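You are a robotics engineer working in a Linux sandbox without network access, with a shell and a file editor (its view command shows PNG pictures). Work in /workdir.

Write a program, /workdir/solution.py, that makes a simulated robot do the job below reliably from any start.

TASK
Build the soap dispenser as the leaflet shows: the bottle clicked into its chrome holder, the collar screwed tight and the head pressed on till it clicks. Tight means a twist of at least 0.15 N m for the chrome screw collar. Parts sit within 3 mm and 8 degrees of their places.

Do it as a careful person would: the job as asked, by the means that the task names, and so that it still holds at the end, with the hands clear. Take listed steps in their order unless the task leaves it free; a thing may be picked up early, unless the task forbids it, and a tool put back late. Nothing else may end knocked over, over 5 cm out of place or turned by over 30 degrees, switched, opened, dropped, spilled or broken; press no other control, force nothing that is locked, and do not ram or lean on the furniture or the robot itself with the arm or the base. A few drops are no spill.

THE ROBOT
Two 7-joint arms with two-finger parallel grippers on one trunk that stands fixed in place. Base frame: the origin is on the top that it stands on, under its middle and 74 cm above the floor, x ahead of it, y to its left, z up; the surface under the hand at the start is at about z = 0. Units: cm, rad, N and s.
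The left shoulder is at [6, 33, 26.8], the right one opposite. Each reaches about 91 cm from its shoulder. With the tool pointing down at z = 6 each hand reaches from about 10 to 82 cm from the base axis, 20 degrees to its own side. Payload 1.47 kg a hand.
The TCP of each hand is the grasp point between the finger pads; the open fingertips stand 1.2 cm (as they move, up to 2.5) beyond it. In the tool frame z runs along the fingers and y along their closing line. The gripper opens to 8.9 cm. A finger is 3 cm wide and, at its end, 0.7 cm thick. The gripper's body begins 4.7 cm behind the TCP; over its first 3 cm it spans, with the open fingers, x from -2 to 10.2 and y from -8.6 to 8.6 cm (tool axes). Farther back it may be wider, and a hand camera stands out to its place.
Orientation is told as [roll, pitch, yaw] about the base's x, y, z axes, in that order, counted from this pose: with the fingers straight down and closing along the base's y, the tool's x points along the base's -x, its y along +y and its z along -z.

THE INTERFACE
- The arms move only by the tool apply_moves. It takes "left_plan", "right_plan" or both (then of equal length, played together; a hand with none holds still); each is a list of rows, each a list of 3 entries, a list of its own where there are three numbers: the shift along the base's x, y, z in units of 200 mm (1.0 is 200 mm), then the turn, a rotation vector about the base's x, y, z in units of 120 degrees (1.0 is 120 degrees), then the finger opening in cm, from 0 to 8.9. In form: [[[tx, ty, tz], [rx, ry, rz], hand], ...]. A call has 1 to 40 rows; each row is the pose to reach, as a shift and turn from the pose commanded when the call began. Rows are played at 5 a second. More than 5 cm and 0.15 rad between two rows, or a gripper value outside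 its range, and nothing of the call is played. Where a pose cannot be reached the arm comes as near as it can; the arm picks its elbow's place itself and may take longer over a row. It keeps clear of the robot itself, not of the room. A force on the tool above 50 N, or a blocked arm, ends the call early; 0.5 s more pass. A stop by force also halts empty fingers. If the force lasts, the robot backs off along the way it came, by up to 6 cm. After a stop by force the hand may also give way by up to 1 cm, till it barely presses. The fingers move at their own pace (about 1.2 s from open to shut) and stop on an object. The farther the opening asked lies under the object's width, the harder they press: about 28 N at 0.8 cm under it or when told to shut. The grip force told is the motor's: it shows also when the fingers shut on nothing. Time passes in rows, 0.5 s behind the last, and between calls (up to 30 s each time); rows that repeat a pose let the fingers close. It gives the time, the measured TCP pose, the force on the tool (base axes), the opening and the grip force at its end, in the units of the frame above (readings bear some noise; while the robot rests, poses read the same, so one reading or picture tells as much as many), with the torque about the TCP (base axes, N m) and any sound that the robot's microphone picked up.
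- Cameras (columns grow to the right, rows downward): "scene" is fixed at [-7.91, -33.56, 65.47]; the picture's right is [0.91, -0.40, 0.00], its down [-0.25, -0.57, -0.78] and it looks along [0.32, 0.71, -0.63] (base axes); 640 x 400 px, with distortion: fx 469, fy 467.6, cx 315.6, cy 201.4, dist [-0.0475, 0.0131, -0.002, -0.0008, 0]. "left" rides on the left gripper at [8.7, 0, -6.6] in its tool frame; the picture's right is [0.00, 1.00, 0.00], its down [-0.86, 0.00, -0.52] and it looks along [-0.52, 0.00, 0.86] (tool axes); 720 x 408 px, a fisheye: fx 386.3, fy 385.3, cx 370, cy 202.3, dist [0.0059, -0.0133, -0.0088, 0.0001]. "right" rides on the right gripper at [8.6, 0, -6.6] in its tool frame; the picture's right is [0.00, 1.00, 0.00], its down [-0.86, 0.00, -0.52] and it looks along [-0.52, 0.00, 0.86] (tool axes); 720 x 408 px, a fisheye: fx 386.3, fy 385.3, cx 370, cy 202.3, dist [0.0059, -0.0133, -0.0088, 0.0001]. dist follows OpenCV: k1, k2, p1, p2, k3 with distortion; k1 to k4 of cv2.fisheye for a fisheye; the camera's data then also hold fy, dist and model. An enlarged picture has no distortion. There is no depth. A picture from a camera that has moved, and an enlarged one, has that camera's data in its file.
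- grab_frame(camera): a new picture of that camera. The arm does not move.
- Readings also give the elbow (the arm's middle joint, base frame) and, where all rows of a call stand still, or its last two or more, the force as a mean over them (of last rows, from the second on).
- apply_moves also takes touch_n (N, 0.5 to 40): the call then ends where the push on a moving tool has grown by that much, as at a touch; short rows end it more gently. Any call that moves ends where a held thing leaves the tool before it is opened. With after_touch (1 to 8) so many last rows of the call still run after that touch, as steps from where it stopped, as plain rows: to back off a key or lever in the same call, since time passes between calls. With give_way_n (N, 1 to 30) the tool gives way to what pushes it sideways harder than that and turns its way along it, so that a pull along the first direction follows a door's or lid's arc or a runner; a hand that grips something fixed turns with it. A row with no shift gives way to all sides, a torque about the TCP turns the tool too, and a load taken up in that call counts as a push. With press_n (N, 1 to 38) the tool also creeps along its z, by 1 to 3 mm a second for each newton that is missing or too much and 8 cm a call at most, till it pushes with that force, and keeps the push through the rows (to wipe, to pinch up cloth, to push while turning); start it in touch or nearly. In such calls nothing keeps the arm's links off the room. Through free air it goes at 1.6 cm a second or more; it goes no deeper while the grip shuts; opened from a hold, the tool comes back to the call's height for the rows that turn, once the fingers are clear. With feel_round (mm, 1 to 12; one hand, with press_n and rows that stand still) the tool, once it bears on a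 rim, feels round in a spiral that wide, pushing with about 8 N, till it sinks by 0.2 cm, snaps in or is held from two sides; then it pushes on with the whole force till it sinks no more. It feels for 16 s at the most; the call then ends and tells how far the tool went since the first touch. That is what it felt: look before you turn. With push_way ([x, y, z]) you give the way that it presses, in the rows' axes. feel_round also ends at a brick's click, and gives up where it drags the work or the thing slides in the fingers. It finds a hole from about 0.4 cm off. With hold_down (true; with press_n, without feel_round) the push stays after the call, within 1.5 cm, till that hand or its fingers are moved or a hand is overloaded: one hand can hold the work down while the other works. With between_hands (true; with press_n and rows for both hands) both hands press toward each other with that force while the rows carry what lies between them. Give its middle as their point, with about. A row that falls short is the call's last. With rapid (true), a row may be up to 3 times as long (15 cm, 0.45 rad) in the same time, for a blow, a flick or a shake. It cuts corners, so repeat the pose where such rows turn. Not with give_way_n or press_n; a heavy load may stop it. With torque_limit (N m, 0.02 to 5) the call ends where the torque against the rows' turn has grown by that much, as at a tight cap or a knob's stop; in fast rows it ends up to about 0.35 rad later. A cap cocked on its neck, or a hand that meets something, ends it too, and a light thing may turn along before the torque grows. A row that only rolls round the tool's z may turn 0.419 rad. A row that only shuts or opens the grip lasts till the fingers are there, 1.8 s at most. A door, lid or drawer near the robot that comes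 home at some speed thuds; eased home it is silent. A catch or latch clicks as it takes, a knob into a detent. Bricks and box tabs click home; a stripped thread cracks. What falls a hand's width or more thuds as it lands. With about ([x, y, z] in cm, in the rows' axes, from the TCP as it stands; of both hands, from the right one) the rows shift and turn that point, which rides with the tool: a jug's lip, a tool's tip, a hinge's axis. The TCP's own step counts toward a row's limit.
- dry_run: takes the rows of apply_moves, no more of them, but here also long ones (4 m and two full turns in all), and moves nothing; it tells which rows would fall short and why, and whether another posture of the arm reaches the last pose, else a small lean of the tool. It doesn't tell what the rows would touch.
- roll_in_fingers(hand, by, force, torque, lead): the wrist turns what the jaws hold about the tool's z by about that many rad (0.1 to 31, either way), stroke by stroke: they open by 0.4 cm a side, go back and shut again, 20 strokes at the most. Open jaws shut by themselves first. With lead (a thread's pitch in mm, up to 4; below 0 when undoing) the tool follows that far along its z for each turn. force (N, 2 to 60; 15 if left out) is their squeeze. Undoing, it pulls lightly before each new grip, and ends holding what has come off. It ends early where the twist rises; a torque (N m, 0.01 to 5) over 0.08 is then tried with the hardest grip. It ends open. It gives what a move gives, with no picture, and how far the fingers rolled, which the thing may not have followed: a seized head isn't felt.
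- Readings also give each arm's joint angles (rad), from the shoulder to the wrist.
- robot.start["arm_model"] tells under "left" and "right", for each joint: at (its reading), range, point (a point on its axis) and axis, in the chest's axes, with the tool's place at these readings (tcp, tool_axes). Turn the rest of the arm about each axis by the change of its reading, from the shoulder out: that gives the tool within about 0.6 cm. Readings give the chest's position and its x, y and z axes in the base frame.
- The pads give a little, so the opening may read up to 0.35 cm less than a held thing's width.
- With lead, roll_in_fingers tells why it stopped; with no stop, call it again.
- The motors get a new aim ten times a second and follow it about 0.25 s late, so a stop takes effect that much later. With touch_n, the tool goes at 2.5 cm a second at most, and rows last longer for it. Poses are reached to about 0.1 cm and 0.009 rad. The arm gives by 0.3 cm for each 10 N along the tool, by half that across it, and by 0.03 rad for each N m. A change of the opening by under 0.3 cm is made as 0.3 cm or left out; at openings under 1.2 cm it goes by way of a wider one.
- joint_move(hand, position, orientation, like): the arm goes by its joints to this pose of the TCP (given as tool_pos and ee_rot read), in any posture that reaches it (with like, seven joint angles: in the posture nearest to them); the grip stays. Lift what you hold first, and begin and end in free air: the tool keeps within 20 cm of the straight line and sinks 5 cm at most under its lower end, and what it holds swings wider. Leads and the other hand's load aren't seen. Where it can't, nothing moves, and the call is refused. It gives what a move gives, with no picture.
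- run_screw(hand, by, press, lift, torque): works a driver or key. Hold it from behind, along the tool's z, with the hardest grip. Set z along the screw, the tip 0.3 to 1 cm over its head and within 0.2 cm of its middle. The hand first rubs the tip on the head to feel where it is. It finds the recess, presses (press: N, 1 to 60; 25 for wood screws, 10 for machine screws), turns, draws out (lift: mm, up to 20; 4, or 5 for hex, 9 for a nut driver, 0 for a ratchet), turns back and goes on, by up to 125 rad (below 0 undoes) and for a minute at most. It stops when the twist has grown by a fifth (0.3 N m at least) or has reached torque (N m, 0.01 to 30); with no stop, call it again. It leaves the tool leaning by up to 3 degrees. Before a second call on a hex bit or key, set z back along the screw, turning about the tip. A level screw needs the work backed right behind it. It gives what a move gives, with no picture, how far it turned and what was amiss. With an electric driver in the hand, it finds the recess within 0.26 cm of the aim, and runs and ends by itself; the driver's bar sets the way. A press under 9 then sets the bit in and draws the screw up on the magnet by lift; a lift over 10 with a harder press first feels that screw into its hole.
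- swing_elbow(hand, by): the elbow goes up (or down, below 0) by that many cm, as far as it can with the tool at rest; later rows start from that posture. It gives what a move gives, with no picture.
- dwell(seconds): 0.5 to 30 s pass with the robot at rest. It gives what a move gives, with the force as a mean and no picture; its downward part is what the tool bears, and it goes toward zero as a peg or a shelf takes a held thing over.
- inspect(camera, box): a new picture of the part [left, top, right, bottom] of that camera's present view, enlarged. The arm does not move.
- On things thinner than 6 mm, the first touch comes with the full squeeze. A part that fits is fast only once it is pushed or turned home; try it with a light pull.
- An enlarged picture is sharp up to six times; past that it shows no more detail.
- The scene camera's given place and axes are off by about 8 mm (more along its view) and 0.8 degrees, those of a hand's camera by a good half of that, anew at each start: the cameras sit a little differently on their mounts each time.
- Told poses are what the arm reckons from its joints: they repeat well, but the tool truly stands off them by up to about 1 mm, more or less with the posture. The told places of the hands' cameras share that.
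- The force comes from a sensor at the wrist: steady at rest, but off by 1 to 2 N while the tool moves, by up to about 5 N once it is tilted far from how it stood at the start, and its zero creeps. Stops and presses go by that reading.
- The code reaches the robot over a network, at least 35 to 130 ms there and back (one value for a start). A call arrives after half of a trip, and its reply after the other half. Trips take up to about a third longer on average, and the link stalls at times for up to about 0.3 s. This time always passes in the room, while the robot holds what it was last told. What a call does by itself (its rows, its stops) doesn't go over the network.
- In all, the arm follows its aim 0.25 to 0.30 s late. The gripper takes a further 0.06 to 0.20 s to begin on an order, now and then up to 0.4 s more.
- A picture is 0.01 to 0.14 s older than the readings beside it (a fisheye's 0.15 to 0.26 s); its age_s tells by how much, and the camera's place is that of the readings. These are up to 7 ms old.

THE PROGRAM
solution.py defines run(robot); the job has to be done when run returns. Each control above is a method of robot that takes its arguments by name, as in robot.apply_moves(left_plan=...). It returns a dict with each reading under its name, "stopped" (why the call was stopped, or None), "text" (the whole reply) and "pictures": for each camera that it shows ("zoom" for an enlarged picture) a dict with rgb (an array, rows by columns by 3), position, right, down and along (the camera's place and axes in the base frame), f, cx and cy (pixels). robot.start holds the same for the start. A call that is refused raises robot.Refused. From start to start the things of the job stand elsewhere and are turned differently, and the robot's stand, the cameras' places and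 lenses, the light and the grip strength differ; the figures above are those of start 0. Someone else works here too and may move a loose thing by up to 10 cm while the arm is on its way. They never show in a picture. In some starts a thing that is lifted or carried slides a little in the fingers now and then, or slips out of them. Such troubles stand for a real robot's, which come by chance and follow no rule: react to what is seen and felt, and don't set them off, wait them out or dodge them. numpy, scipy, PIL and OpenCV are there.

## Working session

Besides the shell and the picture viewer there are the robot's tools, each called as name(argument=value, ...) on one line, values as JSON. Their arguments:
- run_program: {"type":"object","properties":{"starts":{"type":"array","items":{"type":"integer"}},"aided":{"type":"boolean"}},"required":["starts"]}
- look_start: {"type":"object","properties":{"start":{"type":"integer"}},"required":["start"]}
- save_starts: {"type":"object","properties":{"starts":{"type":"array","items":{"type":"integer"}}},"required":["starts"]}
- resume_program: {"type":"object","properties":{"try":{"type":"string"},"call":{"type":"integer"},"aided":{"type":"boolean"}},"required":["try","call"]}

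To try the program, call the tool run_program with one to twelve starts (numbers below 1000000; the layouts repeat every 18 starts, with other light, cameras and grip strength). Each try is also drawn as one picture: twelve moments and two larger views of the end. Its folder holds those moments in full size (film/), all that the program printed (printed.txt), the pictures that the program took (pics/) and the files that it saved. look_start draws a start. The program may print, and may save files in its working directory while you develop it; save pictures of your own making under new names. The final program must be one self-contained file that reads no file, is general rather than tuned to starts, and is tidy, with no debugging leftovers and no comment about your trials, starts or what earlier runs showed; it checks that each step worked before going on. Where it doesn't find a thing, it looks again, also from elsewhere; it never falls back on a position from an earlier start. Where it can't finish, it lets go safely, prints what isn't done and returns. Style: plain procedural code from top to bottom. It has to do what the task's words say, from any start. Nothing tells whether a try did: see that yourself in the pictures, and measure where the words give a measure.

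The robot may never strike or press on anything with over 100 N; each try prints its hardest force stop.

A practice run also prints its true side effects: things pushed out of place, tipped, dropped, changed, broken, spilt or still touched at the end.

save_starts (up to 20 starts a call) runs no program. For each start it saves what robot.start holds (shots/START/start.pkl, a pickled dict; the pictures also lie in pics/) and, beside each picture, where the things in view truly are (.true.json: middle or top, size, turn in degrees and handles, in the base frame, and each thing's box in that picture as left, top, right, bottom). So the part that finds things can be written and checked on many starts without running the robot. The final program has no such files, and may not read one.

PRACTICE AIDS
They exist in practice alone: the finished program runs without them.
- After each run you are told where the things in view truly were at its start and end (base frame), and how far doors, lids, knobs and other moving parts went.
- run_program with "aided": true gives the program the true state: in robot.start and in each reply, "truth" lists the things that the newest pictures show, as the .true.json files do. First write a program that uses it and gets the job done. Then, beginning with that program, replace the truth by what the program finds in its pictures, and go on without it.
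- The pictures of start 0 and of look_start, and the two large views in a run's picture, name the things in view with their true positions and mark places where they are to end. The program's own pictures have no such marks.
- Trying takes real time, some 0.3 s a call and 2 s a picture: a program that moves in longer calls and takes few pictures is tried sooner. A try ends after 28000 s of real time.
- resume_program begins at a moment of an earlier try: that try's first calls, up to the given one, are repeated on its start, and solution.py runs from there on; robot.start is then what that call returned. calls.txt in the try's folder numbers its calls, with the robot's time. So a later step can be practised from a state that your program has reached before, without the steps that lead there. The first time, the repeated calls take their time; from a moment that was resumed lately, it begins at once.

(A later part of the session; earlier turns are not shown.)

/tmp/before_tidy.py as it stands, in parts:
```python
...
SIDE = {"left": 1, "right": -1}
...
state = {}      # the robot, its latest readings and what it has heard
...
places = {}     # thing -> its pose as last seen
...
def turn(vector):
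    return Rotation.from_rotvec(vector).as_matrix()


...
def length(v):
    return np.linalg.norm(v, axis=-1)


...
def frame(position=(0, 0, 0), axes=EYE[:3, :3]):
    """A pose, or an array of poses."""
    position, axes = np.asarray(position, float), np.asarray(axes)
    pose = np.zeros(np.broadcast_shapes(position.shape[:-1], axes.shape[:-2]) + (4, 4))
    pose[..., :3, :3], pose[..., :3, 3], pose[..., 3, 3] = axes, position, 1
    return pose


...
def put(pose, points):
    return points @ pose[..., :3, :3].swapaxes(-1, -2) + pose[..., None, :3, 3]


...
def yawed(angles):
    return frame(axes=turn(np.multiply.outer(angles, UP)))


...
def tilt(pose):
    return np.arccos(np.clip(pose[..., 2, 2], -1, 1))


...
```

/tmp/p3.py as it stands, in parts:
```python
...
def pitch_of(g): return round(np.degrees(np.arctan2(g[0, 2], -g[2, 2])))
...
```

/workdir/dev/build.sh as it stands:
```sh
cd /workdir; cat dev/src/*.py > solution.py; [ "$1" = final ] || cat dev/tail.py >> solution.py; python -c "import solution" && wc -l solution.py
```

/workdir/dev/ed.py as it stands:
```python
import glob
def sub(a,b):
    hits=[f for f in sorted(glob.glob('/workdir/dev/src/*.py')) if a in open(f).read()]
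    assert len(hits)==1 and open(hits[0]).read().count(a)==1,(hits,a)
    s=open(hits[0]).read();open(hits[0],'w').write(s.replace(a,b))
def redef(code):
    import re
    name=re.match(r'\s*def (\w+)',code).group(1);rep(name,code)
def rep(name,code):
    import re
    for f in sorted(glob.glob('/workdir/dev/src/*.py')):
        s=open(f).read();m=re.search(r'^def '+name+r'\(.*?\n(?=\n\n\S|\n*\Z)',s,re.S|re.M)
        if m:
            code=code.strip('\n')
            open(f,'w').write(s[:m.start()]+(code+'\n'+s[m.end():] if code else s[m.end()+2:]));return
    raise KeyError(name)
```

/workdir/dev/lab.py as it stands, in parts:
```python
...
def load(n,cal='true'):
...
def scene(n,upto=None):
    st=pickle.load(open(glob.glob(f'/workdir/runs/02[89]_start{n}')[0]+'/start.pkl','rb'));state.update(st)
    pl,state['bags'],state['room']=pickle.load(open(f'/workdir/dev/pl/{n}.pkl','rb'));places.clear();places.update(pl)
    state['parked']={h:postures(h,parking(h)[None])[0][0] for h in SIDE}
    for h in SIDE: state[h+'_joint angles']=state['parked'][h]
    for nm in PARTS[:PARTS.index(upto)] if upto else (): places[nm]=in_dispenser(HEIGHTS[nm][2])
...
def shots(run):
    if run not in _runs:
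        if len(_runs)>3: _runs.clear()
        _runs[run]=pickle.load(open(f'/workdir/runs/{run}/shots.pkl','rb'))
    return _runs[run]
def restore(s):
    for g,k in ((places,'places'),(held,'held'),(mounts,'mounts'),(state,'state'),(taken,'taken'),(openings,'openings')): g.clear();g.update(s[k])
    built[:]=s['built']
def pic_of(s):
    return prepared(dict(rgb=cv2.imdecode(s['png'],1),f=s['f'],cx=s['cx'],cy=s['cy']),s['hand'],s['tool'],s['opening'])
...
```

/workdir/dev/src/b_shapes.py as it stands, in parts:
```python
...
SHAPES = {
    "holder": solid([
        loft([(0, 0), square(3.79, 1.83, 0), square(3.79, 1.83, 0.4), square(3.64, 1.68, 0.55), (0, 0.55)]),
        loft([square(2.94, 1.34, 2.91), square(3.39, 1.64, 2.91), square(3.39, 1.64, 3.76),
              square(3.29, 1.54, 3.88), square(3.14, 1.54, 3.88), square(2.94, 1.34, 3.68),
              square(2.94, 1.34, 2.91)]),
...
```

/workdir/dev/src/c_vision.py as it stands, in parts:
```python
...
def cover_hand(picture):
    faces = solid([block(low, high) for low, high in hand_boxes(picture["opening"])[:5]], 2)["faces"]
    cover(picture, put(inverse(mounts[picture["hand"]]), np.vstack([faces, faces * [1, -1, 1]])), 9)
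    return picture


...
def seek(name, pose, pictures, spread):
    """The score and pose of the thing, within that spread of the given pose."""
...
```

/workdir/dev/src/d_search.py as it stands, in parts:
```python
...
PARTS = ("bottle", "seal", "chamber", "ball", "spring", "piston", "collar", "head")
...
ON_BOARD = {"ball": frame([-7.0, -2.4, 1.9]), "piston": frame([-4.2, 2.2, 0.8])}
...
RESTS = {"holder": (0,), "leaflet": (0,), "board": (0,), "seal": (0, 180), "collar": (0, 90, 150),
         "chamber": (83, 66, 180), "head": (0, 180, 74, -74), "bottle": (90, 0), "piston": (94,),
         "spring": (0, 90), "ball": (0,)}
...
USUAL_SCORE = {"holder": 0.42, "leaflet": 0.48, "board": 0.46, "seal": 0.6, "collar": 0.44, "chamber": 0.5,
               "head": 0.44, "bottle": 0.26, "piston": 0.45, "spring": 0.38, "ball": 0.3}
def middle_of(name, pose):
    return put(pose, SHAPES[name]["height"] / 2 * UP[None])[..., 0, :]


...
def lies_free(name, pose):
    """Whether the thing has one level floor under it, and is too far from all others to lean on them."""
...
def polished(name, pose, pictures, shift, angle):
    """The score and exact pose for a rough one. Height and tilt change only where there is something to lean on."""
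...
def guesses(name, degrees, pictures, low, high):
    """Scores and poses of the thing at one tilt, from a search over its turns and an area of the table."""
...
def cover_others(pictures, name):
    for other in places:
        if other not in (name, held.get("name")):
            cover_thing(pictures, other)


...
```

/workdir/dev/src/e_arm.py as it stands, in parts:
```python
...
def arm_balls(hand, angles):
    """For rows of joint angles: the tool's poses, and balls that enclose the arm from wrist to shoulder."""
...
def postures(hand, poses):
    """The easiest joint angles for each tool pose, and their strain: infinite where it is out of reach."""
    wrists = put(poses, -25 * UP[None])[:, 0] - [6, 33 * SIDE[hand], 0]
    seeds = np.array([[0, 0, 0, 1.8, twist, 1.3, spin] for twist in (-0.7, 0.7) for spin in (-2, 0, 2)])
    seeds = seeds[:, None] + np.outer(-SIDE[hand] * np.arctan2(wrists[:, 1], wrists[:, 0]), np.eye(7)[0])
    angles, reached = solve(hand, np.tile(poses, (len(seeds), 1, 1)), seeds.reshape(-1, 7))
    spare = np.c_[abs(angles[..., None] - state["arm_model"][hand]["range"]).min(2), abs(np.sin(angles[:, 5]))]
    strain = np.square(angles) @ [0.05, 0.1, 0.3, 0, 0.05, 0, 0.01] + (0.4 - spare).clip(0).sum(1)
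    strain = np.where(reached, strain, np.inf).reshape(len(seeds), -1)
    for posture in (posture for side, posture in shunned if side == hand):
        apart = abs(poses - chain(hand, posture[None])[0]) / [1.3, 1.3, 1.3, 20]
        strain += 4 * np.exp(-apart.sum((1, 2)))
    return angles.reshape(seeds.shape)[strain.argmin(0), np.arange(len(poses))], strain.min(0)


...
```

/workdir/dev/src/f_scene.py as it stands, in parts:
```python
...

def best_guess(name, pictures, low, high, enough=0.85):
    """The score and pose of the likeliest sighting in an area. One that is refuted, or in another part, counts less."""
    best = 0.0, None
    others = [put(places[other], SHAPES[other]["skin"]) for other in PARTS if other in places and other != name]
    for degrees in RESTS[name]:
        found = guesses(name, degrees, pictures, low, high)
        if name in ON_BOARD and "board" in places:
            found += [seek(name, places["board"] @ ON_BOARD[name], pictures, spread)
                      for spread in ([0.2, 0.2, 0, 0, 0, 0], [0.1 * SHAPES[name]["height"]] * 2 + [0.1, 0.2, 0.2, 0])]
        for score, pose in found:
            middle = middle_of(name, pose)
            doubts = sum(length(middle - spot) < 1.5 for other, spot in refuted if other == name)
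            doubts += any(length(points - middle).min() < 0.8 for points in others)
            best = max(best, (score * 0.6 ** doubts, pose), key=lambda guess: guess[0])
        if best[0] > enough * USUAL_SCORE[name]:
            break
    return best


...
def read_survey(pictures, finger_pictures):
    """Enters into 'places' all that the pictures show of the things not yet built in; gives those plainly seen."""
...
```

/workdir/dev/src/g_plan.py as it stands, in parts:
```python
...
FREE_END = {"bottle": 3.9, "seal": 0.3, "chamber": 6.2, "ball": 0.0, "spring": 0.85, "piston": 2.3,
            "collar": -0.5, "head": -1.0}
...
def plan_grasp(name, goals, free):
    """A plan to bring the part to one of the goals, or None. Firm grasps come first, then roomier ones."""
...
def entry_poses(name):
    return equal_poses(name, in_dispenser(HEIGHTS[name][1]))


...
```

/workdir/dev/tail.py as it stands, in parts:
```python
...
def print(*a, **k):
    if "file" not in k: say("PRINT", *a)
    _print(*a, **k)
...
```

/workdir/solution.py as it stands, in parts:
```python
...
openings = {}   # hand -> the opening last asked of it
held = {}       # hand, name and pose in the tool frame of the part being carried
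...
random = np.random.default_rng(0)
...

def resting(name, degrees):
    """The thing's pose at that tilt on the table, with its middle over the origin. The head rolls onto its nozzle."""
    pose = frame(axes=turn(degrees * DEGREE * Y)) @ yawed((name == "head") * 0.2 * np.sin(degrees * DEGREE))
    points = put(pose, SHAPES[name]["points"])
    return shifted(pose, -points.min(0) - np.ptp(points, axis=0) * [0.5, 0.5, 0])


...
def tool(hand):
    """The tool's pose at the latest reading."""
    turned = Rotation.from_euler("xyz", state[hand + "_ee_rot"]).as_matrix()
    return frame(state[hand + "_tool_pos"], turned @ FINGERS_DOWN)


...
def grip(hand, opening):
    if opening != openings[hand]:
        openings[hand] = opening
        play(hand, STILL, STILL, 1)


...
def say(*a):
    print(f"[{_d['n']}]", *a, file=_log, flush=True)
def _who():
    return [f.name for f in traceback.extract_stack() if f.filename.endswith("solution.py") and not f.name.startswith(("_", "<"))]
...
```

View /workdir/pics/m.png

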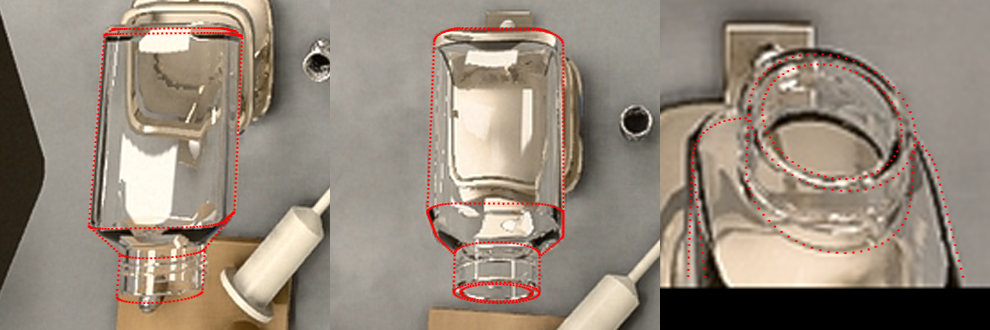

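```bash
cd /workdir && cat > /tmp/e9.py <<'EOF'
exec(open('/workdir/dev/ed.py').read())
redef('''
def perches(name):
    """Rows (pose, spread) where a part may rest off the table: in its socket, or tipped over the holder's rim."""
    if name in ON_BOARD and "board" in places:
        spreads = [0.2, 0.2, 0, 0, 0, 0], [0.1 * SHAPES[name]["height"]] * 2 + [0.1, 0.2, 0.2, 0]
        return [(places["board"] @ ON_BOARD[name], spread) for spread in spreads]
    if name == "bottle" and name in taken:
        tipped = places["holder"] @ yawed(np.arange(4) * np.pi / 2) @ frame([-2.6, 0, 5.4], turn(1.3 * Y))
        return [(pose, [0.7, 0.7, 0.4, 0.2, 0.2, 0.1]) for pose in tipped]
    return []
'''.replace('def perches','def best_guess')+'''

def best_guess(name, pictures, low, high, enough=0.85):
    """The score and pose of the likeliest sighting in an area. One that is refuted, or in another part, counts less."""
    best, perched = (0.0, None), [seek(name, pose, pictures, spread) for pose, spread in perches(name)]
    others = [put(places[other], SHAPES[other]["skin"]) for other in PARTS if other in places and other != name]
    for degrees in RESTS[name]:
        for score, pose in guesses(name, degrees, pictures, low, high) + perched:
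            middle = middle_of(name, pose)
            doubts = sum(length(middle - spot) < 1.5 for other, spot in refuted if other == name)
            doubts += any(length(points - middle).min() < 0.8 for points in others)
            best = max(best, (score * 0.6 ** doubts, pose), key=lambda guess: guess[0])
        if best[0] > enough * USUAL_SCORE[name]:
            break
    return best
''')
sub('def best_guess(name):','def perches(name):')
sub('''    strain = np.where(reached, strain, np.inf).reshape(len(seeds), -1)
''','''    bent_back = (-angles[:, 5]).clip(0)
    strain = np.where(reached, strain + 2 * bent_back, np.inf).reshape(len(seeds), -1)
''')
EOF
python /tmp/e9.py; cat > /tmp/b2.py <<'EOF'
exec(open('/tmp/p3.py').read())
def sv(run,lo,hi):
    S=[s for s in shots(run) if 'survey' in s['who'] and 'calibrate' not in s['who'] and lo<s['n']<=hi]
    restore(S[-1]);P=[cover_hand(pic_of(s)) for s in S];return S,P
for run,lo,hi in (('046_start115',173,197),('046_start124',206,240),('046_start113',439,464),('046_start113',157,181)):
    S,P=sv(run,lo,hi);pl=read_survey(P,[]);q=places.get('bottle')
    print(run,len(P),'bottle' in pl,q is not None and (middle_of('bottle',q),np.degrees(tilt(q))))
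for h in SIDE: state[h+'_joint angles']=state['parked'][h]
p=plan_grasp('bottle',entry_poses('bottle'),FREE_END['bottle']);print(p and (p['hand'],pitch_of(p['grasp']),p['merit'],p['out'][-1]))
print(lies_free('bottle',places['bottle']))
S,P=sv(run,lo,hi);places['bottle']=q;cover_others(P,'bottle');s,r=polished('bottle',q,P,.3,.1);print(s,middle_of('bottle',r),np.degrees(tilt(r)))
EOF
python /tmp/b2.py
```

```text
046_start115 6 True (array([11.282, 14.114,  2.893]), np.float64(90.00000002765768))
046_start124 6 True (array([ 35.862, -11.78 ,   2.893]), np.float64(89.99999999065429))
046_start113 6 True (array([18.751,  8.586,  3.443]), np.float64(90.0000000016538))
046_start113 6 True (array([20.045,  8.137,  7.025]), np.float64(71.99082402740412))
('left', 40, np.float64(1.818205762528561), array([0., 0., 8.]))
False
0.20367487112006077 [20.053  8.132  7.025] 71.9908240285106
```

```bash
cd /workdir && cat > /tmp/e10.py <<'EOF'
exec(open('/workdir/dev/ed.py').read())
import re
for f in glob.glob('/workdir/dev/src/*.py'):
    s=open(f).read();s2,n=re.subn(r'put\(places\[(\w+)\], SHAPES\[\1\]\["skin"\]\)',r'skin_of(\1)',s);open(f,'w').write(s2);print(f[-10:],n,end=' ')
sub('''def resting(name''','''def skin_of(name):
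    """Points all over a thing, where it was last seen."""
    return put(places[name], SHAPES[name]["skin"])


def resting(name''')
redef('''
def best_guess(name, pictures, low, high, enough=0.85):
    """The score and pose of the likeliest sighting in an area. One that is refuted, or in another thing, counts less."""
    best, perched = (0.0, None), [seek(name, pose, pictures, spread) for pose, spread in perches(name)]
    others = [(skin_of(other), 0.8) for other in PARTS if other in places and other != name]
    if name == "bottle":
        others.append((skin_of("holder"), 2.3))
    for degrees in RESTS[name]:
        for score, pose in guesses(name, degrees, pictures, low, high) + perched:
            middle = middle_of(name, pose)
            doubts = sum(length(middle - spot) < 1.5 for other, spot in refuted if other == name)
            doubts += any(length(points - middle).min() < least for points, least in others)
            best = max(best, (score * 0.6 ** doubts, pose), key=lambda guess: guess[0])
        if best[0] > enough * USUAL_SCORE[name]:
            break
    return best
''')
sub("The score and pose of the likeliest sighting in an area. One that is refuted, or in another thing, counts less.","The score and pose of the best sighting in an area. One that is refuted, or in another thing, counts less.")
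EOF
python /tmp/e10.py; echo; sed -i "s/(('046_start115',173,197),('046_start124',206,240),/(('046_start115',173,197),/" /tmp/b2.py; python /tmp/b2.py; bash dev/build.sh final; python /tmp/lint.py | head -3; awk 'length>120' solution.py; bash dev/build.sh; cat /tmp/both.sh /tmp/p6.py
```

```text
_shapes.py 0 i_steps.py 0 _handle.py 1 _vision.py 0 _basics.py 0 c/e_arm.py 0 _search.py 1 /g_plan.py 2 f_scene.py 1 
046_start115 6 True (array([11.282, 14.114,  2.893]), np.float64(90.00000002765768))
046_start113 6 True (array([19.616,  8.171,  6.521]), np.float64(57.842356611331276))
046_start113 6 True (array([19.918,  8.248,  6.581]), np.float64(72.0721109566036))
('left', 50, np.float64(1.7953289733460271), array([0., 0., 8.]))
False
0.22648936962056743 [19.908  8.294  6.581] 72.07211096735261
2124 solution.py
unused ['run']
['turn', 'turn_vector', 'length', 'unit', 'inverse', 'put', 'shifted', 'yawed', 'tilt', 'square', 'post', 'block', 'finger_shape', 'to_camera', 'pixels', 'cover_hand', 'middle_of', 'floor_under_ends', 'cover_others', 'joints', 'other_than', 'grip', 'with_radius', 'parking', 'entry_poses', 'size_of', 'refit_neighbours', 'loose_parts', 'park_both', 'nearest_to', 'load_picture', 'let_go', 'blocks_holder', 'height_of', 'tips_at', 'top_of', 'seat_ball', 'roll_to', 'begin', 'raise_hands', 'next_step']
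2210 solution.py
export OMP_NUM_THREADS=1 OPENBLAS_NUM_THREADS=1
python $1 0 1 2 3 4 5 6 7 8 > /tmp/o1 2>&1 & python $1 9 10 11 12 13 14 15 16 17 > /tmp/o2 2>&1; wait; tail -qn ${2:-12} /tmp/o1 /tmp/o2
exec(open('/tmp/p3.py').read())
for n in map(int,sys.argv[1:]):
    out=[]
    for nm in PARTS:
        scene(n,nm);trail[:]=[(h,joints(h)) for h in SIDE];shunned.clear();t=time.time()
        pl=plan_grasp(nm,entry_poses(nm),FREE_END[nm])
        out.append(f"{nm[:4]} "+(f"{pl['hand'][0]}{pitch_of(pl['grasp'])} {pl['merit']:.1f}"+(f" z{pl['pose'][2,3]:.2f}" if nm=='ball' else '') if pl else 'NONE')+(f" ({time.time()-t:.0f}s)" if time.time()-t>25 else ''))
    print(n,' | '.join(out),flush=True)
```

```bash
cd /workdir && cp -r dev/src dev/src_bak7 && cat > dev/drop.py <<'EOF'


# ---- practice only: lets parts fall while they are carried, to exercise the recovery
_drop = {}
_feel = feel_load
def feel_load():
    if "plan" not in _drop:
        rng = np.random.default_rng(int(state["lenses"]["left"]["rgb"].sum()))
        _drop["plan"] = {str(n): int(rng.integers(1, 6)) for n in rng.choice(PARTS, 3, replace=False)}
        say("DROP PLAN", _drop["plan"])
    name = held.get("name")
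    if name in _drop["plan"] and "lower" not in _who():
        _drop["plan"][name] -= 1
        if _drop["plan"][name] == 0:
            del _drop["plan"][name]
            hand, shut = held["hand"], openings[held["hand"]]
            print("DROP", name, middle_of(name, tool(hand) @ held["pose"]).round())
            grip(hand, held["width"] + 0.6)
            grip(hand, shut)
    _feel()
EOF
bash dev/build.sh && cat dev/drop.py >> solution.py
```

```text
2210 solution.py
```

run_program(starts=[5,6,7,8,10,13,14,17,3,9,11], aided=true)

```text
start 5: the program ran to its end; ended at 547 s after 424 calls; force stops 0; side effects: none; picture: runs/048_start5/film.png
truly, at the start (base frame, cm): blue neck seal middle [37.1, 13.6, 0.5], turned -9.0 degrees; white pump chamber middle [26.4, 3.2, 1.3], turned -42.0 degrees; steel valve ball middle [17.9, -1.1, 2.5], turned -94.0 degrees; steel pump spring middle [26.5, 11.0, 1.3], turned 81.0 degrees; green pump piston middle [22.3, -4.2, 4.2], turned -94.0 degrees; frosted square bottle middle [29.2, 21.5, 2.9], turned 145.0 degrees; chrome screw collar middle [20.7, 32.1, 1.7], turned 86.0 degrees; chrome pump head middle [7.7, -23.0, 1.4], turned 70.0 degrees; leaflet middle [53.3, 13.8, 13.3], turned -85.0 degrees; pump parts board middle [19.8, -8.2, 4.4], turned -94.0 degrees; wash bag middle [38.5, 64.1, 6.3], turned -6.0 degrees
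truly, at the end (base frame, cm): blue neck seal middle [26.1, -10.9, 0.5], turned 86.0 degrees; white pump chamber middle [26.3, 3.3, 1.3], turned -40.0 degrees; steel valve ball middle [17.9, -1.1, 2.5], turned -94.0 degrees; steel pump spring middle [26.5, 11.0, 1.3], turned 81.0 degrees; green pump piston middle [22.3, -4.2, 4.2], turned -94.0 degrees; frosted square bottle middle [20.0, 11.0, 6.2], turned 0.0 degrees; chrome screw collar middle [20.7, 32.1, 1.7], turned 86.0 degrees; chrome pump head middle [7.7, -23.0, 1.4], turned 70.0 degrees; wash bag middle [38.4, -41.8, 6.3], turned 6.0 degrees
Mishap: the bottle has slipped out of the fingers
Mishap: the seal has slipped out of the fingers
Mishap: no hand can get at the seal
Mishap: no hand can get at the seal
Mishap: no hand can get at the seal
Mishap: no hand can get at the seal
Mishap: no hand can get at the seal
Mishap: no hand can get at the seal
Mishap: no hand can get at the seal
Mishap: no hand can get at the seal
Mishap: no hand can get at the seal
Not done: seal, chamber, ball, spring, piston, collar, head

start 6: the program ran to its end; ended at 1403 s after 1033 calls; force stops 0; side effects: none; picture: runs/048_start6/film.png
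truly, at the start (base frame, cm): blue neck seal middle [28.2, -0.1, 0.5], turned -139.0 degrees; white pump chamber middle [41.0, -41.2, 1.0], turned -145.0 degrees; steel valve ball middle [17.4, -21.8, 2.5], turned -83.0 degrees; steel pump spring middle [27.0, -46.1, 1.3], turned 43.0 degrees; green pump piston middle [22.3, -24.0, 4.2], turned -83.0 degrees; frosted square bottle middle [12.4, 10.8, 2.9], turned -42.0 degrees; chrome screw collar middle [27.2, 8.2, 1.7], turned -31.0 degrees; chrome pump head middle [12.6, -2.3, 1.4], turned -66.0 degrees; leaflet middle [50.5, -1.6, 13.3], turned -90.0 degrees; wash bag middle [38.4, -61.8, 6.3], turned 6.0 degrees; pump parts board middle [20.6, -28.4, 4.4], turned -83.0 degrees
truly, at the end (base frame, cm): blue neck seal middle [20.0, -9.0, 11.8], turned -157.0 degrees; white pump chamber middle [20.0, -8.9, 7.0], turned -120.0 degrees; steel valve ball middle [20.0, -8.9, 8.7], turned -69.0 degrees; steel pump spring middle [20.1, -9.0, 9.8], turned 72.0 degrees; green pump piston middle [20.0, -9.0, 14.0], turned -85.0 degrees; frosted square bottle middle [20.0, -9.0, 6.2], turned 88.0 degrees; chrome screw collar middle [20.0, -9.0, 12.0], turned -52.0 degrees; chrome pump head middle [4.2, 4.4, 0.9], turned -97.0 degrees; wash bag middle [38.5, 44.1, 6.3], turned -6.0 degrees; wash bag middle [38.4, -61.8, 6.3], turned 6.0 degrees
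DROP bottle [22. -5. 14.]
Mishap: the bottle has slipped out of the fingers
DROP collar [20. -9. 23.]
Mishap: the collar has slipped out over the dispenser
DROP head [20. -9. 23.]
Mishap: the head has slipped out over the dispenser
Mishap: the head is not on the dispenser
Mishap: the head is not on the dispenser
Mishap: no hand can get at the head
Mishap: no hand can get at the head
Mishap: no hand can get at the head
Mishap: no hand can get at the head
Mishap: no hand can get at the head
Mishap: no hand can get at the head
Mishap: no hand can get at the head
Not done: head

start 7: the program ran to its end; ended at 1462 s after 1344 calls; force stops 0; side effects: dp ball on the floor; picture: runs/048_start7/film.png
truly, at the start (base frame, cm): blue neck seal middle [38.4, 14.5, 0.5], turned -30.0 degrees; white pump chamber middle [23.8, 0.7, 1.0], turned 109.0 degrees; steel valve ball middle [10.6, -7.5, 2.5], turned -50.0 degrees; steel pump spring middle [8.0, 4.1, 1.3], turned -145.0 degrees; green pump piston middle [16.0, -6.7, 4.2], turned -50.0 degrees; frosted square bottle middle [31.5, 30.8, 2.9], turned -162.0 degrees; chrome screw collar middle [15.9, 22.0, 1.7], turned 84.0 degrees; chrome pump head middle [28.2, 16.6, 1.4], turned -13.0 degrees; leaflet middle [54.6, 10.8, 13.3], turned -93.0 degrees; pump parts board middle [16.9, -11.4, 4.4], turned -50.0 degrees
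truly, at the end (base frame, cm): blue neck seal middle [20.0, 11.0, 11.8], turned -59.0 degrees; white pump chamber middle [19.9, 10.9, 7.0], turned 115.0 degrees; steel valve ball middle [15.8, -59.0, -73.4], turned 100.0 degrees; steel pump spring middle [33.9, -2.8, 1.3], turned -158.0 degrees; green pump piston middle [16.0, -6.7, 4.2], turned -51.0 degrees; frosted square bottle middle [20.0, 11.0, 6.2], turned -92.0 degrees; chrome screw collar middle [15.9, 22.0, 1.7], turned 84.0 degrees; chrome pump head middle [28.2, 16.6, 1.4], turned -13.0 degrees; wash bag middle [38.4, -41.8, 6.3], turned 6.0 degrees
DROP bottle [18.  7. 41.]
Mishap: the bottle has slipped out of the fingers
Mishap: the ball is not between the fingers
Mishap: the hand has stopped short of the ball
Mishap: the ball is not where it was seen
Mishap: the ball is not where it was seen
Mishap: no hand can get at the ball
Mishap: no hand can get at the ball
Mishap: the ball does not lie as it seemed to
Mishap: the ball does not lie as it seemed to
Mishap: the ball does not lie as it seemed to
Mishap: the ball does not lie as it seemed to
Not done: ball, spring, piston, collar, head

start 8: the program ran to its end; ended at 484 s after 356 calls; force stops 0; side effects: none; picture: runs/048_start8/film.png
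truly, at the start (base frame, cm): blue neck seal middle [44.1, 52.1, 0.5], turned 139.0 degrees; white pump chamber middle [19.7, 5.4, 1.0], turned -92.0 degrees; steel valve ball middle [38.6, 19.7, 2.5], turned -95.0 degrees; steel pump spring middle [13.4, 21.5, 1.3], turned 176.0 degrees; green pump piston middle [42.9, 16.6, 4.2], turned -95.0 degrees; frosted square bottle middle [33.7, 35.0, 2.9], turned 59.0 degrees; chrome screw collar middle [46.7, 33.1, 1.7], turned -178.0 degrees; chrome pump head middle [46.7, -10.3, 1.4], turned -4.0 degrees; pump parts board middle [40.4, 12.6, 4.4], turned -95.0 degrees; leaflet middle [63.6, 22.7, 13.3], turned -96.0 degrees; wash bag middle [48.5, 74.1, 6.3], turned -6.0 degrees; wash bag middle [48.4, -31.8, 6.3], turned 6.0 degrees
truly, at the end (base frame, cm): blue neck seal middle [56.7, -5.7, 0.5], turned 122.0 degrees; white pump chamber middle [19.7, 5.4, 1.0], turned -92.0 degrees; steel valve ball middle [38.6, 19.7, 2.5], turned -95.0 degrees; steel pump spring middle [13.4, 21.5, 1.3], turned 176.0 degrees; green pump piston middle [42.9, 16.6, 4.2], turned -95.0 degrees; frosted square bottle middle [30.0, 21.0, 6.2], turned 90.0 degrees; chrome screw collar middle [46.7, 33.1, 1.7], turned -178.0 degrees; chrome pump head middle [46.7, -10.3, 1.4], turned -4.0 degrees
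DROP seal [40. 52. 28.]
Mishap: the seal has slipped out of the fingers
Mishap: the seal has slipped out over the dispenser
Mishap: the seal is not on the dispenser
Mishap: the seal has slipped out of the fingers
Mishap: no hand can get at the seal
Mishap: no hand can get at the seal
Mishap: no hand can get at the seal
Mishap: no hand can get at the seal
Mishap: no hand can get at the seal
Mishap: no hand can get at the seal
Not done: seal, chamber, ball, spring, piston, collar, head

start 10: the program ran to its end; ended at 1372 s after 1156 calls; force stops 0; side effects: none; picture: runs/048_start10/film.png
truly, at the start (base frame, cm): blue neck seal middle [27.5, -8.0, 0.5], turned -19.0 degrees; white pump chamber middle [17.5, -37.8, 1.0], turned 165.0 degrees; steel valve ball middle [28.6, -31.3, 2.5], turned -95.0 degrees; steel pump spring middle [16.4, -18.7, 1.3], turned -139.0 degrees; green pump piston middle [32.9, -34.5, 4.2], turned -95.0 degrees; frosted square bottle middle [38.2, 12.0, 2.9], turned 57.0 degrees; chrome screw collar middle [24.4, 12.5, 1.7], turned -99.0 degrees; chrome pump head middle [42.1, -49.2, 1.4], turned 94.0 degrees; wash bag middle [48.4, -71.8, 6.3], turned 6.0 degrees; pump parts board middle [30.3, -38.5, 4.4], turned -95.0 degrees; leaflet middle [62.4, -32.0, 13.3], turned -99.0 degrees; wash bag middle [48.5, 34.1, 6.3], turned -6.0 degrees
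truly, at the end (base frame, cm): blue neck seal middle [30.0, -19.0, 11.8], turned -36.0 degrees; white pump chamber middle [30.0, -19.0, 7.0], turned 179.0 degrees; steel valve ball middle [30.0, -19.0, 8.7], turned -89.0 degrees; steel pump spring middle [30.0, -19.0, 9.8], turned -50.0 degrees; green pump piston middle [30.0, -19.0, 14.0], turned -83.0 degrees; frosted square bottle middle [30.0, -19.0, 6.2], turned 87.0 degrees; chrome screw collar middle [30.0, -19.0, 12.0], turned -138.0 degrees; chrome pump head middle [28.3, -19.0, 17.7], turned -90.0 degrees; pump parts board middle [30.3, -38.5, 4.4], turned -95.0 degrees
Mishap: the bottle has slipped out of the fingers
DROP bottle [ 28. -16.  29.]
Mishap: the bottle has slipped out of the fingers
Mishap: the bottle is not on the dispenser
DROP seal [28. -8.  8.]
Mishap: the seal has slipped out of the fingers
DROP collar [ 30. -19.  23.]
Mishap: the collar has slipped out over the dispenser
Mishap: the head is not on the dispenser
The dispenser is built.

start 13: the program ran to its end; ended at 1065 s after 844 calls; force stops 0; side effects: dp spring on the floor; picture: runs/048_start13/film.png
truly, at the start (base frame, cm): blue neck seal middle [45.0, -19.1, 0.5], turned 166.0 degrees; white pump chamber middle [40.9, -53.8, 1.0], turned 88.0 degrees; steel valve ball middle [29.6, -32.0, 2.5], turned -90.0 degrees; steel pump spring middle [15.5, -16.1, 1.3], turned 60.0 degrees; green pump piston middle [34.2, -34.8, 4.2], turned -90.0 degrees; frosted square bottle middle [43.9, -32.4, 2.9], turned -80.0 degrees; chrome screw collar middle [37.5, 12.3, 1.7], turned 46.0 degrees; chrome pump head middle [20.0, -35.8, 1.4], turned -1.0 degrees; leaflet middle [63.2, -11.5, 13.3],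 turned -86.0 degrees; pump parts board middle [32.0, -39.0, 4.4], turned -90.0 degrees; wash bag middle [48.4, -71.8, 6.3], turned 6.0 degrees; wash bag middle [48.5, 34.1, 6.3], turned -6.0 degrees
truly, at the end (base frame, cm): blue neck seal middle [30.1, -18.9, 11.8], turned -179.0 degrees; white pump chamber middle [30.2, -18.9, 7.0], turned 122.0 degrees; steel valve ball middle [30.2, -18.9, 8.7], turned -95.0 degrees; steel pump spring middle [1.8, -83.6, -73.2], turned -66.0 degrees; green pump piston middle [34.2, -34.8, 4.2], turned -90.0 degrees; frosted square bottle middle [30.0, -18.9, 6.2], turned 90.0 degrees; chrome screw collar middle [37.5, 12.3, 1.7], turned 46.0 degrees; chrome pump head middle [20.0, -35.8, 1.4], turned -1.0 degrees; pump parts board middle [32.0, -39.0, 4.4], turned -90.0 degrees
DROP chamber [ 41. -54.   9.]
Mishap: the chamber has slipped out of the fingers
DROP spring [ 28. -13.  18.]
Mishap: the spring has slipped out of the fingers
Mishap: the spring is not where it was seen
Mishap: the spring is not home
Mishap: the spring is not where it was seen
Mishap: the spring is not home
Mishap: the spring is not where it was seen
Mishap: the right hand cannot come down on the dispenser
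Mishap: the spring is not home
Mishap: the spring is not where it was seen
Mishap: the spring is not home
Not done: spring, piston, collar, head

start 14: the program ran to its end; ended at 406 s after 300 calls; force stops 0; side effects: none; picture: runs/048_start14/film.png
truly, at the start (base frame, cm): blue neck seal middle [23.5, 15.3, 0.5], turned -152.0 degrees; white pump chamber middle [25.1, -21.5, 1.8], turned 24.0 degrees; steel valve ball middle [18.8, -13.2, 2.5], turned -57.0 degrees; steel pump spring middle [36.1, 12.9, 1.3], turned 99.0 degrees; green pump piston middle [24.2, -13.1, 4.2], turned -57.0 degrees; frosted square bottle middle [21.0, 24.0, 2.9], turned -23.0 degrees; chrome screw collar middle [31.0, 36.3, 1.7], turned -125.0 degrees; chrome pump head middle [40.0, 19.4, 1.4], turned 9.0 degrees; wash bag middle [43.5, 59.1, 6.3], turned -6.0 degrees; leaflet middle [58.0, 5.2, 13.3], turned -86.0 degrees; pump parts board middle [24.6, -17.8, 4.4], turned -57.0 degrees
truly, at the end (base frame, cm): 
DROP seal [24. 15.  8.]
Mishap: the seal has slipped out of the fingers
Mishap: no hand can get at the seal
Mishap: no hand can get at the seal
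Mishap: no hand can get at the seal
Mishap: no hand can get at the seal
Mishap: no hand can get at the seal
Mishap: no hand can get at the seal
Mishap: no hand can get at the seal
Mishap: no hand can get at the seal
Mishap: no hand can get at the seal
Not done: seal, chamber, ball, spring, piston, collar, head

start 17: the program ran to its end; ended at 494 s after 379 calls; force stops 0; side effects: none; picture: runs/048_start17/film.png
truly, at the start (base frame, cm): blue neck seal middle [44.2, 13.5, 0.5], turned 166.0 degrees; white pump chamber middle [17.3, -7.3, 1.0], turned 5.0 degrees; steel valve ball middle [39.0, 2.4, 2.5], turned -90.0 degrees; steel pump spring middle [17.8, 8.2, 1.3], turned -69.0 degrees; green pump piston middle [43.6, -0.4, 4.2], turned -90.0 degrees; frosted square bottle middle [21.6, 21.9, 2.9], turned 53.0 degrees; chrome screw collar middle [20.4, 32.8, 1.7], turned 158.0 degrees; chrome pump head middle [38.3, 20.2, 1.4], turned -113.0 degrees; pump parts board middle [41.3, -4.6, 4.4], turned -90.0 degrees; leaflet middle [62.1, 13.2, 13.3], turned -85.0 degrees; wash bag middle [48.5, 64.1, 6.3], turned -6.0 degrees
truly, at the end (base frame, cm): blue neck seal middle [9.6, 19.2, 0.5], turned 100.0 degrees; white pump chamber middle [17.3, -7.3, 1.0], turned 5.0 degrees; steel valve ball middle [39.0, 2.4, 2.5], turned -90.0 degrees; steel pump spring middle [17.8, 8.2, 1.3], turned -69.0 degrees; green pump piston middle [43.6, -0.4, 4.2], turned -90.0 degrees; frosted square bottle middle [30.0, 11.0, 6.2], turned -90.0 degrees; chrome screw collar middle [20.4, 32.8, 1.7], turned 158.0 degrees; chrome pump head middle [38.3, 20.2, 1.4], turned -113.0 degrees; wash bag middle [48.4, -41.8, 6.3], turned 6.0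 degrees
DROP seal [26. 15. 16.]
Mishap: the seal has slipped out of the fingers
Mishap: no hand can get at the seal
Mishap: no hand can get at the seal
Mishap: no hand can get at the seal
Mishap: no hand can get at the seal
Mishap: no hand can get at the seal
Mishap: no hand can get at the seal
Mishap: no hand can get at the seal
Mishap: no hand can get at the seal
Mishap: no hand can get at the seal
Not done: seal, chamber, ball, spring, piston, collar, head

start 3: the program ran to its end; ended at 384 s after 428 calls; force stops 0; side effects: none; picture: runs/048_start3/film.png
truly, at the start (base frame, cm): blue neck seal middle [33.0, -8.3, 0.5], turned -1.0 degrees; white pump chamber middle [23.4, -11.7, 0.9], turned 47.0 degrees; steel valve ball middle [18.0, -37.7, 2.5], turned -62.0 degrees; steel pump spring middle [19.7, -2.8, 1.3], turned -49.0 degrees; green pump piston middle [23.4, -38.0, 4.2], turned -62.0 degrees; frosted square bottle middle [35.6, -21.7, 2.9], turned -60.0 degrees; chrome screw collar middle [29.7, 18.6, 1.7], turned 14.0 degrees; chrome pump head middle [28.4, -30.5, 1.4], turned -88.0 degrees; leaflet middle [55.0, -15.1, 13.3], turned -90.0 degrees; pump parts board middle [23.4, -42.8, 4.4], turned -62.0 degrees; wash bag middle [38.4, -71.8, 6.3], turned 6.0 degrees; wash bag middle [38.5, 34.1, 6.3], turned -6.0 degrees
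truly, at the end (base frame, cm): blue neck seal middle [33.0, -8.3, 0.5], turned -1.0 degrees; white pump chamber middle [23.4, -11.7, 0.9], turned 47.0 degrees; steel valve ball middle [18.0, -37.7, 2.5], turned -62.0 degrees; steel pump spring middle [19.7, -2.8, 1.3], turned -49.0 degrees; green pump piston middle [23.4, -38.0, 4.2], turned -62.0 degrees; frosted square bottle middle [11.4, -23.5, 2.9], turned -135.0 degrees; chrome screw collar middle [29.7, 18.6, 1.7], turned 14.0 degrees; chrome pump head middle [28.4, -30.5, 1.4], turned -88.0 degrees; wash bag middle [38.5, 34.1, 6.3], turned -6.0 degrees; pump parts board middle [23.4, -42.8, 4.4], turned -62.0 degrees
DROP bottle [ 20. -19.  14.]
Mishap: the bottle has slipped out over the dispenser
Mishap: the bottle is not on the dispenser
Mishap: the bottle is not on the dispenser
Mishap: no hand can get at the bottle
Mishap: no hand can get at the bottle
Mishap: no hand can get at the bottle
Mishap: no hand can get at the bottle
Mishap: no hand can get at the bottle
Mishap: no hand can get at the bottle
Mishap: no hand can get at the bottle
Not done: bottle, seal, chamber, ball, spring, piston, collar, head

start 9: the program ran to its end; ended at 1291 s after 1127 calls; force stops 0; side effects: none; picture: runs/048_start9/film.png
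truly, at the start (base frame, cm): blue neck seal middle [14.2, 56.7, 0.5], turned -112.0 degrees; white pump chamber middle [17.1, 31.0, 1.0], turned 153.0 degrees; steel valve ball middle [20.3, 10.5, 2.5], turned -123.0 degrees; steel pump spring middle [19.5, 3.5, 2.1], turned -19.0 degrees; green pump piston middle [22.6, 5.6, 4.2], turned -123.0 degrees; frosted square bottle middle [30.2, 36.0, 2.9], turned -97.0 degrees; chrome screw collar middle [43.3, 52.3, 1.7], turned -100.0 degrees; chrome pump head middle [12.4, 20.2, 1.4], turned 45.0 degrees; leaflet middle [54.1, 15.4, 13.3], turned -86.0 degrees; wash bag middle [43.4, -26.8, 6.3], turned 6.0 degrees; pump parts board middle [18.5, 3.3, 4.4], turned -123.0 degrees
truly, at the end (base frame, cm): blue neck seal middle [24.9, 26.1, 11.8], turned 155.0 degrees; white pump chamber middle [24.9, 26.0, 7.0], turned -40.0 degrees; steel valve ball middle [24.9, 26.0, 8.7], turned -97.0 degrees; steel pump spring middle [24.9, 26.1, 9.8], turned -96.0 degrees; green pump piston middle [24.9, 26.0, 14.0], turned -50.0 degrees; frosted square bottle middle [24.9, 26.0, 6.2], turned -90.0 degrees; chrome screw collar middle [24.9, 26.0, 12.0], turned -149.0 degrees; chrome pump head middle [23.3, 26.1, 17.7], turned -91.0 degrees
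DROP spring [23. 20. 18.]
Mishap: the spring has slipped out of the fingers
DROP piston [23.  6. 12.]
Mishap: the piston has slipped out of the fingers
Mishap: the piston is not in sight
Mishap: the piston is not in the chamber
DROP collar [25. 26. 23.]
Mishap: the collar has slipped out over the dispenser
The dispenser is built.

start 11: the program ran to its end; ended at 1069 s after 902 calls; force stops 0; side effects: none; picture: runs/048_start11/film.png
truly, at the start (base frame, cm): blue neck seal middle [21.4, 2.4, 0.5], turned -105.0 degrees; white pump chamber middle [30.4, -20.2, 0.9], turned -156.0 degrees; steel valve ball middle [20.2, -23.3, 2.5], turned -92.0 degrees; steel pump spring middle [5.1, -17.7, 1.3], turned -22.0 degrees; green pump piston middle [24.7, -26.3, 4.2], turned -92.0 degrees; frosted square bottle middle [10.7, -6.4, 2.9], turned -119.0 degrees; chrome screw collar middle [27.7, 10.5, 1.7], turned 28.0 degrees; chrome pump head middle [18.8, -15.7, 1.4], turned 85.0 degrees; leaflet middle [53.4, -3.3, 13.3], turned -93.0 degrees; wash bag middle [38.4, -61.8, 6.3], turned 6.0 degrees; pump parts board middle [22.4, -30.4, 4.4], turned -92.0 degrees
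truly, at the end (base frame, cm): blue neck seal middle [20.0, -9.0, 11.8], turned -105.0 degrees; white pump chamber middle [20.0, -9.0, 7.0], turned 163.0 degrees; steel valve ball middle [20.0, -9.0, 8.7], turned -70.0 degrees; green pump piston middle [20.0, -9.0, 14.0], turned -78.0 degrees; frosted square bottle middle [20.0, -9.0, 6.2], turned 91.0 degrees; chrome screw collar middle [20.0, -9.0, 12.0], turned 20.0 degrees; chrome pump head middle [18.3, -9.0, 17.7], turned -89.0 degrees; wash bag middle [38.5, 44.1, 6.3], turned -6.0 degrees; wash bag middle [38.4, -61.8, 6.3], turned 6.0 degrees
DROP seal [21.  2.  9.]
Mishap: the seal has slipped out of the fingers
DROP chamber [ 30. -20.   9.]
Mishap: the chamber has slipped out of the fingers
DROP collar [20. -9. 23.]
Mishap: the collar has slipped out over the dispenser
Mishap: the hand has stopped short of the head
The dispenser is built.
```

```bash
cd /workdir && bash dev/build.sh >/dev/null; for s in 5 8 14 17; do echo "== $s"; grep "seal" runs/048_start$s/log.txt | grep -v "\]   \." | awk '/slipped/{f=1} f' | sed -E 's/  +/ /g; s/ \(call [0-9]+\)//; s/ err.*//; s/in tool \[[^]]*\]//' | awk '/no hand/{exit} 1' | cut -c1-150 | tail -$([ $s = 8 ] && echo 34 || echo 7); done
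```

```text
== 5
[303] PRINT Mishap: the seal has slipped out of the fingers
 seal at [ 26.13 -10.98 0.45] tilt 180.0 | TRUE [26.1, -10.9, 0.5] tilt 180 yaw 86.0
[325] plan_grasp seal goalz 11.8 NONE (0s)
[333] find_near score 0.67 seal at [ 26.09 -10.95 0.45] tilt 180.0 | TRUE [26.1, -10.9, 0.5] tilt 180 yaw 86.0
[336] plan_grasp seal goalz 11.8 NONE (0s)
[336] plan_grasp seal goalz 0.1 NONE (0s)
[336] plan_grasp seal goalz 1.3 NONE (0s)
== 8
[146] PRINT Mishap: the seal has slipped out of the fingers
 seal at [35.75 61.07 0.45] tilt 0.0 | TRUE [35.9, 61.0, 0.5] tilt 0 yaw 136.0
[176] plan_grasp seal goalz 11.8 left pitch 0 width 3.8 merit 1.91 at [35.98 60.23 2.8 ] way [0. 0. 8.] (1s)
[184] find_near score 0.60 seal at [35.75 61.04 0.45] tilt 0.0 | TRUE [35.9, 61.0, 0.5] tilt 0 yaw 136.0
[189] close_in seal True last score [0.6] (1s)
[191] note_load  seal at [35.81 60.99 0.45] tilt 0.0 | TRUE [35.9, 61.0, 0.5] tilt 0 yaw 136.0
[194] measure_load scores [0.63]  seal at [35.73 60.98 8.45] tilt 0.0 | TRUE [35.8, 61.0, 8.5] tilt 0 yaw 136.0
[198] PRINT Mishap: the seal has slipped out over the dispenser
[214] PRINT Mishap: the seal is not on the dispenser
 seal at [32.24 33.16 0.45] tilt 0.0 | TRUE [32.3, 33.0, 0.5] tilt 0 yaw 54.0
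[249] plan_grasp seal goalz 11.8 right pitch 0 width 3.8 merit 1.91 at [32.24 33.16 2.8 ] way [0. 0. 8.] (3s)
[256] find_near score 0.66 seal at [32.36 32.95 0.45] tilt 0.0 | TRUE [32.3, 33.0, 0.5] tilt 0 yaw 54.0
[261] close_in seal True last score [0.66] (1s)
[263] note_load  seal at [32.31 33.02 0.43] tilt 0.1 | TRUE [32.3, 33.0, 0.5] tilt 0 yaw 54.0
[266] measure_load scores [0.51]  seal at [32.29 32.96 8.36] tilt 0.1 | TRUE [32.3, 33.0, 8.4] tilt 0 yaw 54.0
[268] PRINT Mishap: the seal has slipped out of the fingers
 seal at [56.44 -5.44 0.45] tilt 180.0 | TRUE [56.7, -5.7, 0.5] tilt 180 yaw 122.0
[290] plan_grasp seal goalz 11.8 NONE (0s)
[298] find_near score 0.61 seal at [56.62 -5.67 0.45] tilt 180.0 | TRUE [56.7, -5.7, 0.5] tilt 180 yaw 122.0
[301] plan_grasp seal goalz 11.8 NONE (0s)
[301] plan_grasp seal goalz 0.1 NONE (0s)
[301] plan_grasp seal goalz 1.3 NONE (0s)
== 14
[197] find_near score 0.64 seal at [18.53 19.95 0.45] tilt 180.0 | TRUE [23.6, 15.3, 8.4] tilt 0 yaw -152.0
[197] close_in seal False last score [0.64] (1s)
[200] plan_grasp seal goalz 11.8 NONE (0s)
[209] find_near score 0.68 seal at [18.53 19.93 0.45] tilt 180.0 | TRUE [23.6, 15.3, 8.4] tilt 0 yaw -152.0
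[212] plan_grasp seal goalz 11.8 NONE (0s)
[212] plan_grasp seal goalz 0.1 NONE (0s)
[212] plan_grasp seal goalz 1.3 NONE (0s)
== 17
[256] PRINT Mishap: the seal has slipped out of the fingers
 seal at [ 9.61 19.32 0.45] tilt 180.0 | TRUE [9.6, 19.2, 0.5] tilt 180 yaw 100.0
[280] plan_grasp seal goalz 11.8 NONE (0s)
[288] find_near score 0.63 seal at [ 9.63 19.2 0.45] tilt 180.0 | TRUE [9.6, 19.2, 0.5] tilt 180 yaw 100.0
[291] plan_grasp seal goalz 11.8 NONE (0s)
[291] plan_grasp seal goalz 0.1 NONE (0s)
[291] plan_grasp seal goalz 1.3 NONE (0s)
```

```bash
cd /workdir && cat > /tmp/d1.py <<'EOF'
exec(open('/tmp/p3.py').read())
scene(17)
for k in list(places):
    if k!='stand': del places[k]
state['bags']=np.zeros((0,4));state['room']=np.array([[-150,-160],[175,170]])
R=[r for f in sorted(glob.glob('/workdir/runs/047_*/rows.pkl')) for r in pickle.load(open(f,'rb')) if r['ok']]
F=[]
for r in R:
    path=np.linspace(r['start'],r['end'],15);P,A=arm_balls(r['hand'],path);s=P[:,:3,3]
    sw=length(s-np.linspace(s[0],s[-1],15)).max()
    cam=put(P,np.array([[0,0,0],[9,0,-8],[0,0,-12],[0,0,-24]]))
    F.append([abs(r['end']-r['start']).max(),r['dt'],sw,min(s[0,2],s[-1,2])-s[:,2].min(),length(cam[...,:2]-[6,33*SIDE[r['hand']]]).min(),length(cam[...,:2]).min(),length(A[...,:2]).min(),abs(r['end']-r['posture']).max(),length(np.diff(s,axis=0)).sum()])
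F=np.array(F);p=np.polyfit(F[:,0],F[:,1],1);F[:,1]-=np.polyval(p,F[:,0])
np.set_printoptions(precision=1)
print('dq res swerve sink base mast armmast enddiff way');print(np.percentile(F,[1,10,50,90,99],axis=0));print((F[:,1]>.4).sum());print(F[np.argsort(-F[:,1])[:14]])
EOF
python /tmp/d1.py; grep -c . /dev/null; grep -H -B1 "slipped" runs/048_start{5,8,10}/log.txt | grep -v "^--" | sed -E 's/  +/ /g; s/runs.//; s/.log.txt//; s/F \[[^]]*\] Mz [^ ]*//; s/stopped.*//; s/.*Mishap: the/    /' | paste - - | grep -v "feel_load" | cut -c1-140
```

```text
dq res swerve sink base mast armmast enddiff way
[[ 0.4 -0.2  0.2  0.   7.  13.5 12.6  0.   5.1]
 [ 0.8 -0.2  0.8  0.  13.3 19.4 16.7  0.  10.3]
 [ 1.8 -0.1  3.3  0.  23.8 28.7 25.4  0.  23.5]
 [ 3.9  0.1  9.2  1.3 34.7 41.3 31.6  0.1 48. ]
 [ 5.2  0.8 15.8  3.3 44.1 48.9 33.2  0.3 67.1]]
88
[[ 2.7  0.9 29.8  0.   9.1 39.9 31.6  2.4 72.8]
 [ 1.   0.9  5.7  0.  26.1 39.9 27.2  0.2 42.2]
 [ 1.   0.9  5.4  0.  18.1 23.5 27.2  0.  37. ]
 [ 3.   0.9  3.   1.1 36.5 16.9 16.1  0.   9.2]
 [ 1.4  0.9 14.   0.  34.5 25.3 15.8  0.2 69.3]
 [ 1.5  0.9  8.2  0.6 34.1 29.4 20.2  0.2 52.6]
 [ 0.7  0.8  4.   0.  26.6 37.3 27.7  0.  34.1]
 [ 1.5  0.8  4.2  0.1 18.1 23.5 27.2  0.  17.9]
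 [ 1.4  0.8 16.3  0.  14.4 33.9 23.   0.  64.8]
 [ 3.4  0.8  0.9  0.  39.5 33.9 23.   0.  16.2]
 [ 2.1  0.8 10.8  0.  11.9 30.  21.7  0.1 44.7]
 [ 1.5  0.8  6.1  2.9 29.4 20.4 31.2  0.  45.1]
 [ 1.2  0.8  6.3  4.  28.7 27.2 27.3  0.  50.1]
 [ 4.8  0.8  1.7  0.  11.6 20.7 23.8  0.  19.6]]
0
048_start5-[91] . glide/move/play r [28.64, 21.57, 11.75]  o 4.96 0.1 	     bottle has slipped out of the fingers
048_start5-[303] . glide/move/play l [37.17, 13.63, 29.97]  o 3.4 0.0 	     seal has slipped out of the fingers
048_start8-[198] . carry/travel/swing l [29.71, 20.14, 29.96]  o 3.01 0.1 	     seal has slipped out over the dispenser
048_start8-[268] . carry/travel/swing r [55.15, -4.25, 29.83]  o 3.49 0.1 	     seal has slipped out of the fingers
048_start10-[101] . glide/move/play r [38.26, 12.28, 11.43]  o 5.16 15.9 	     bottle has slipped out of the fingers
```

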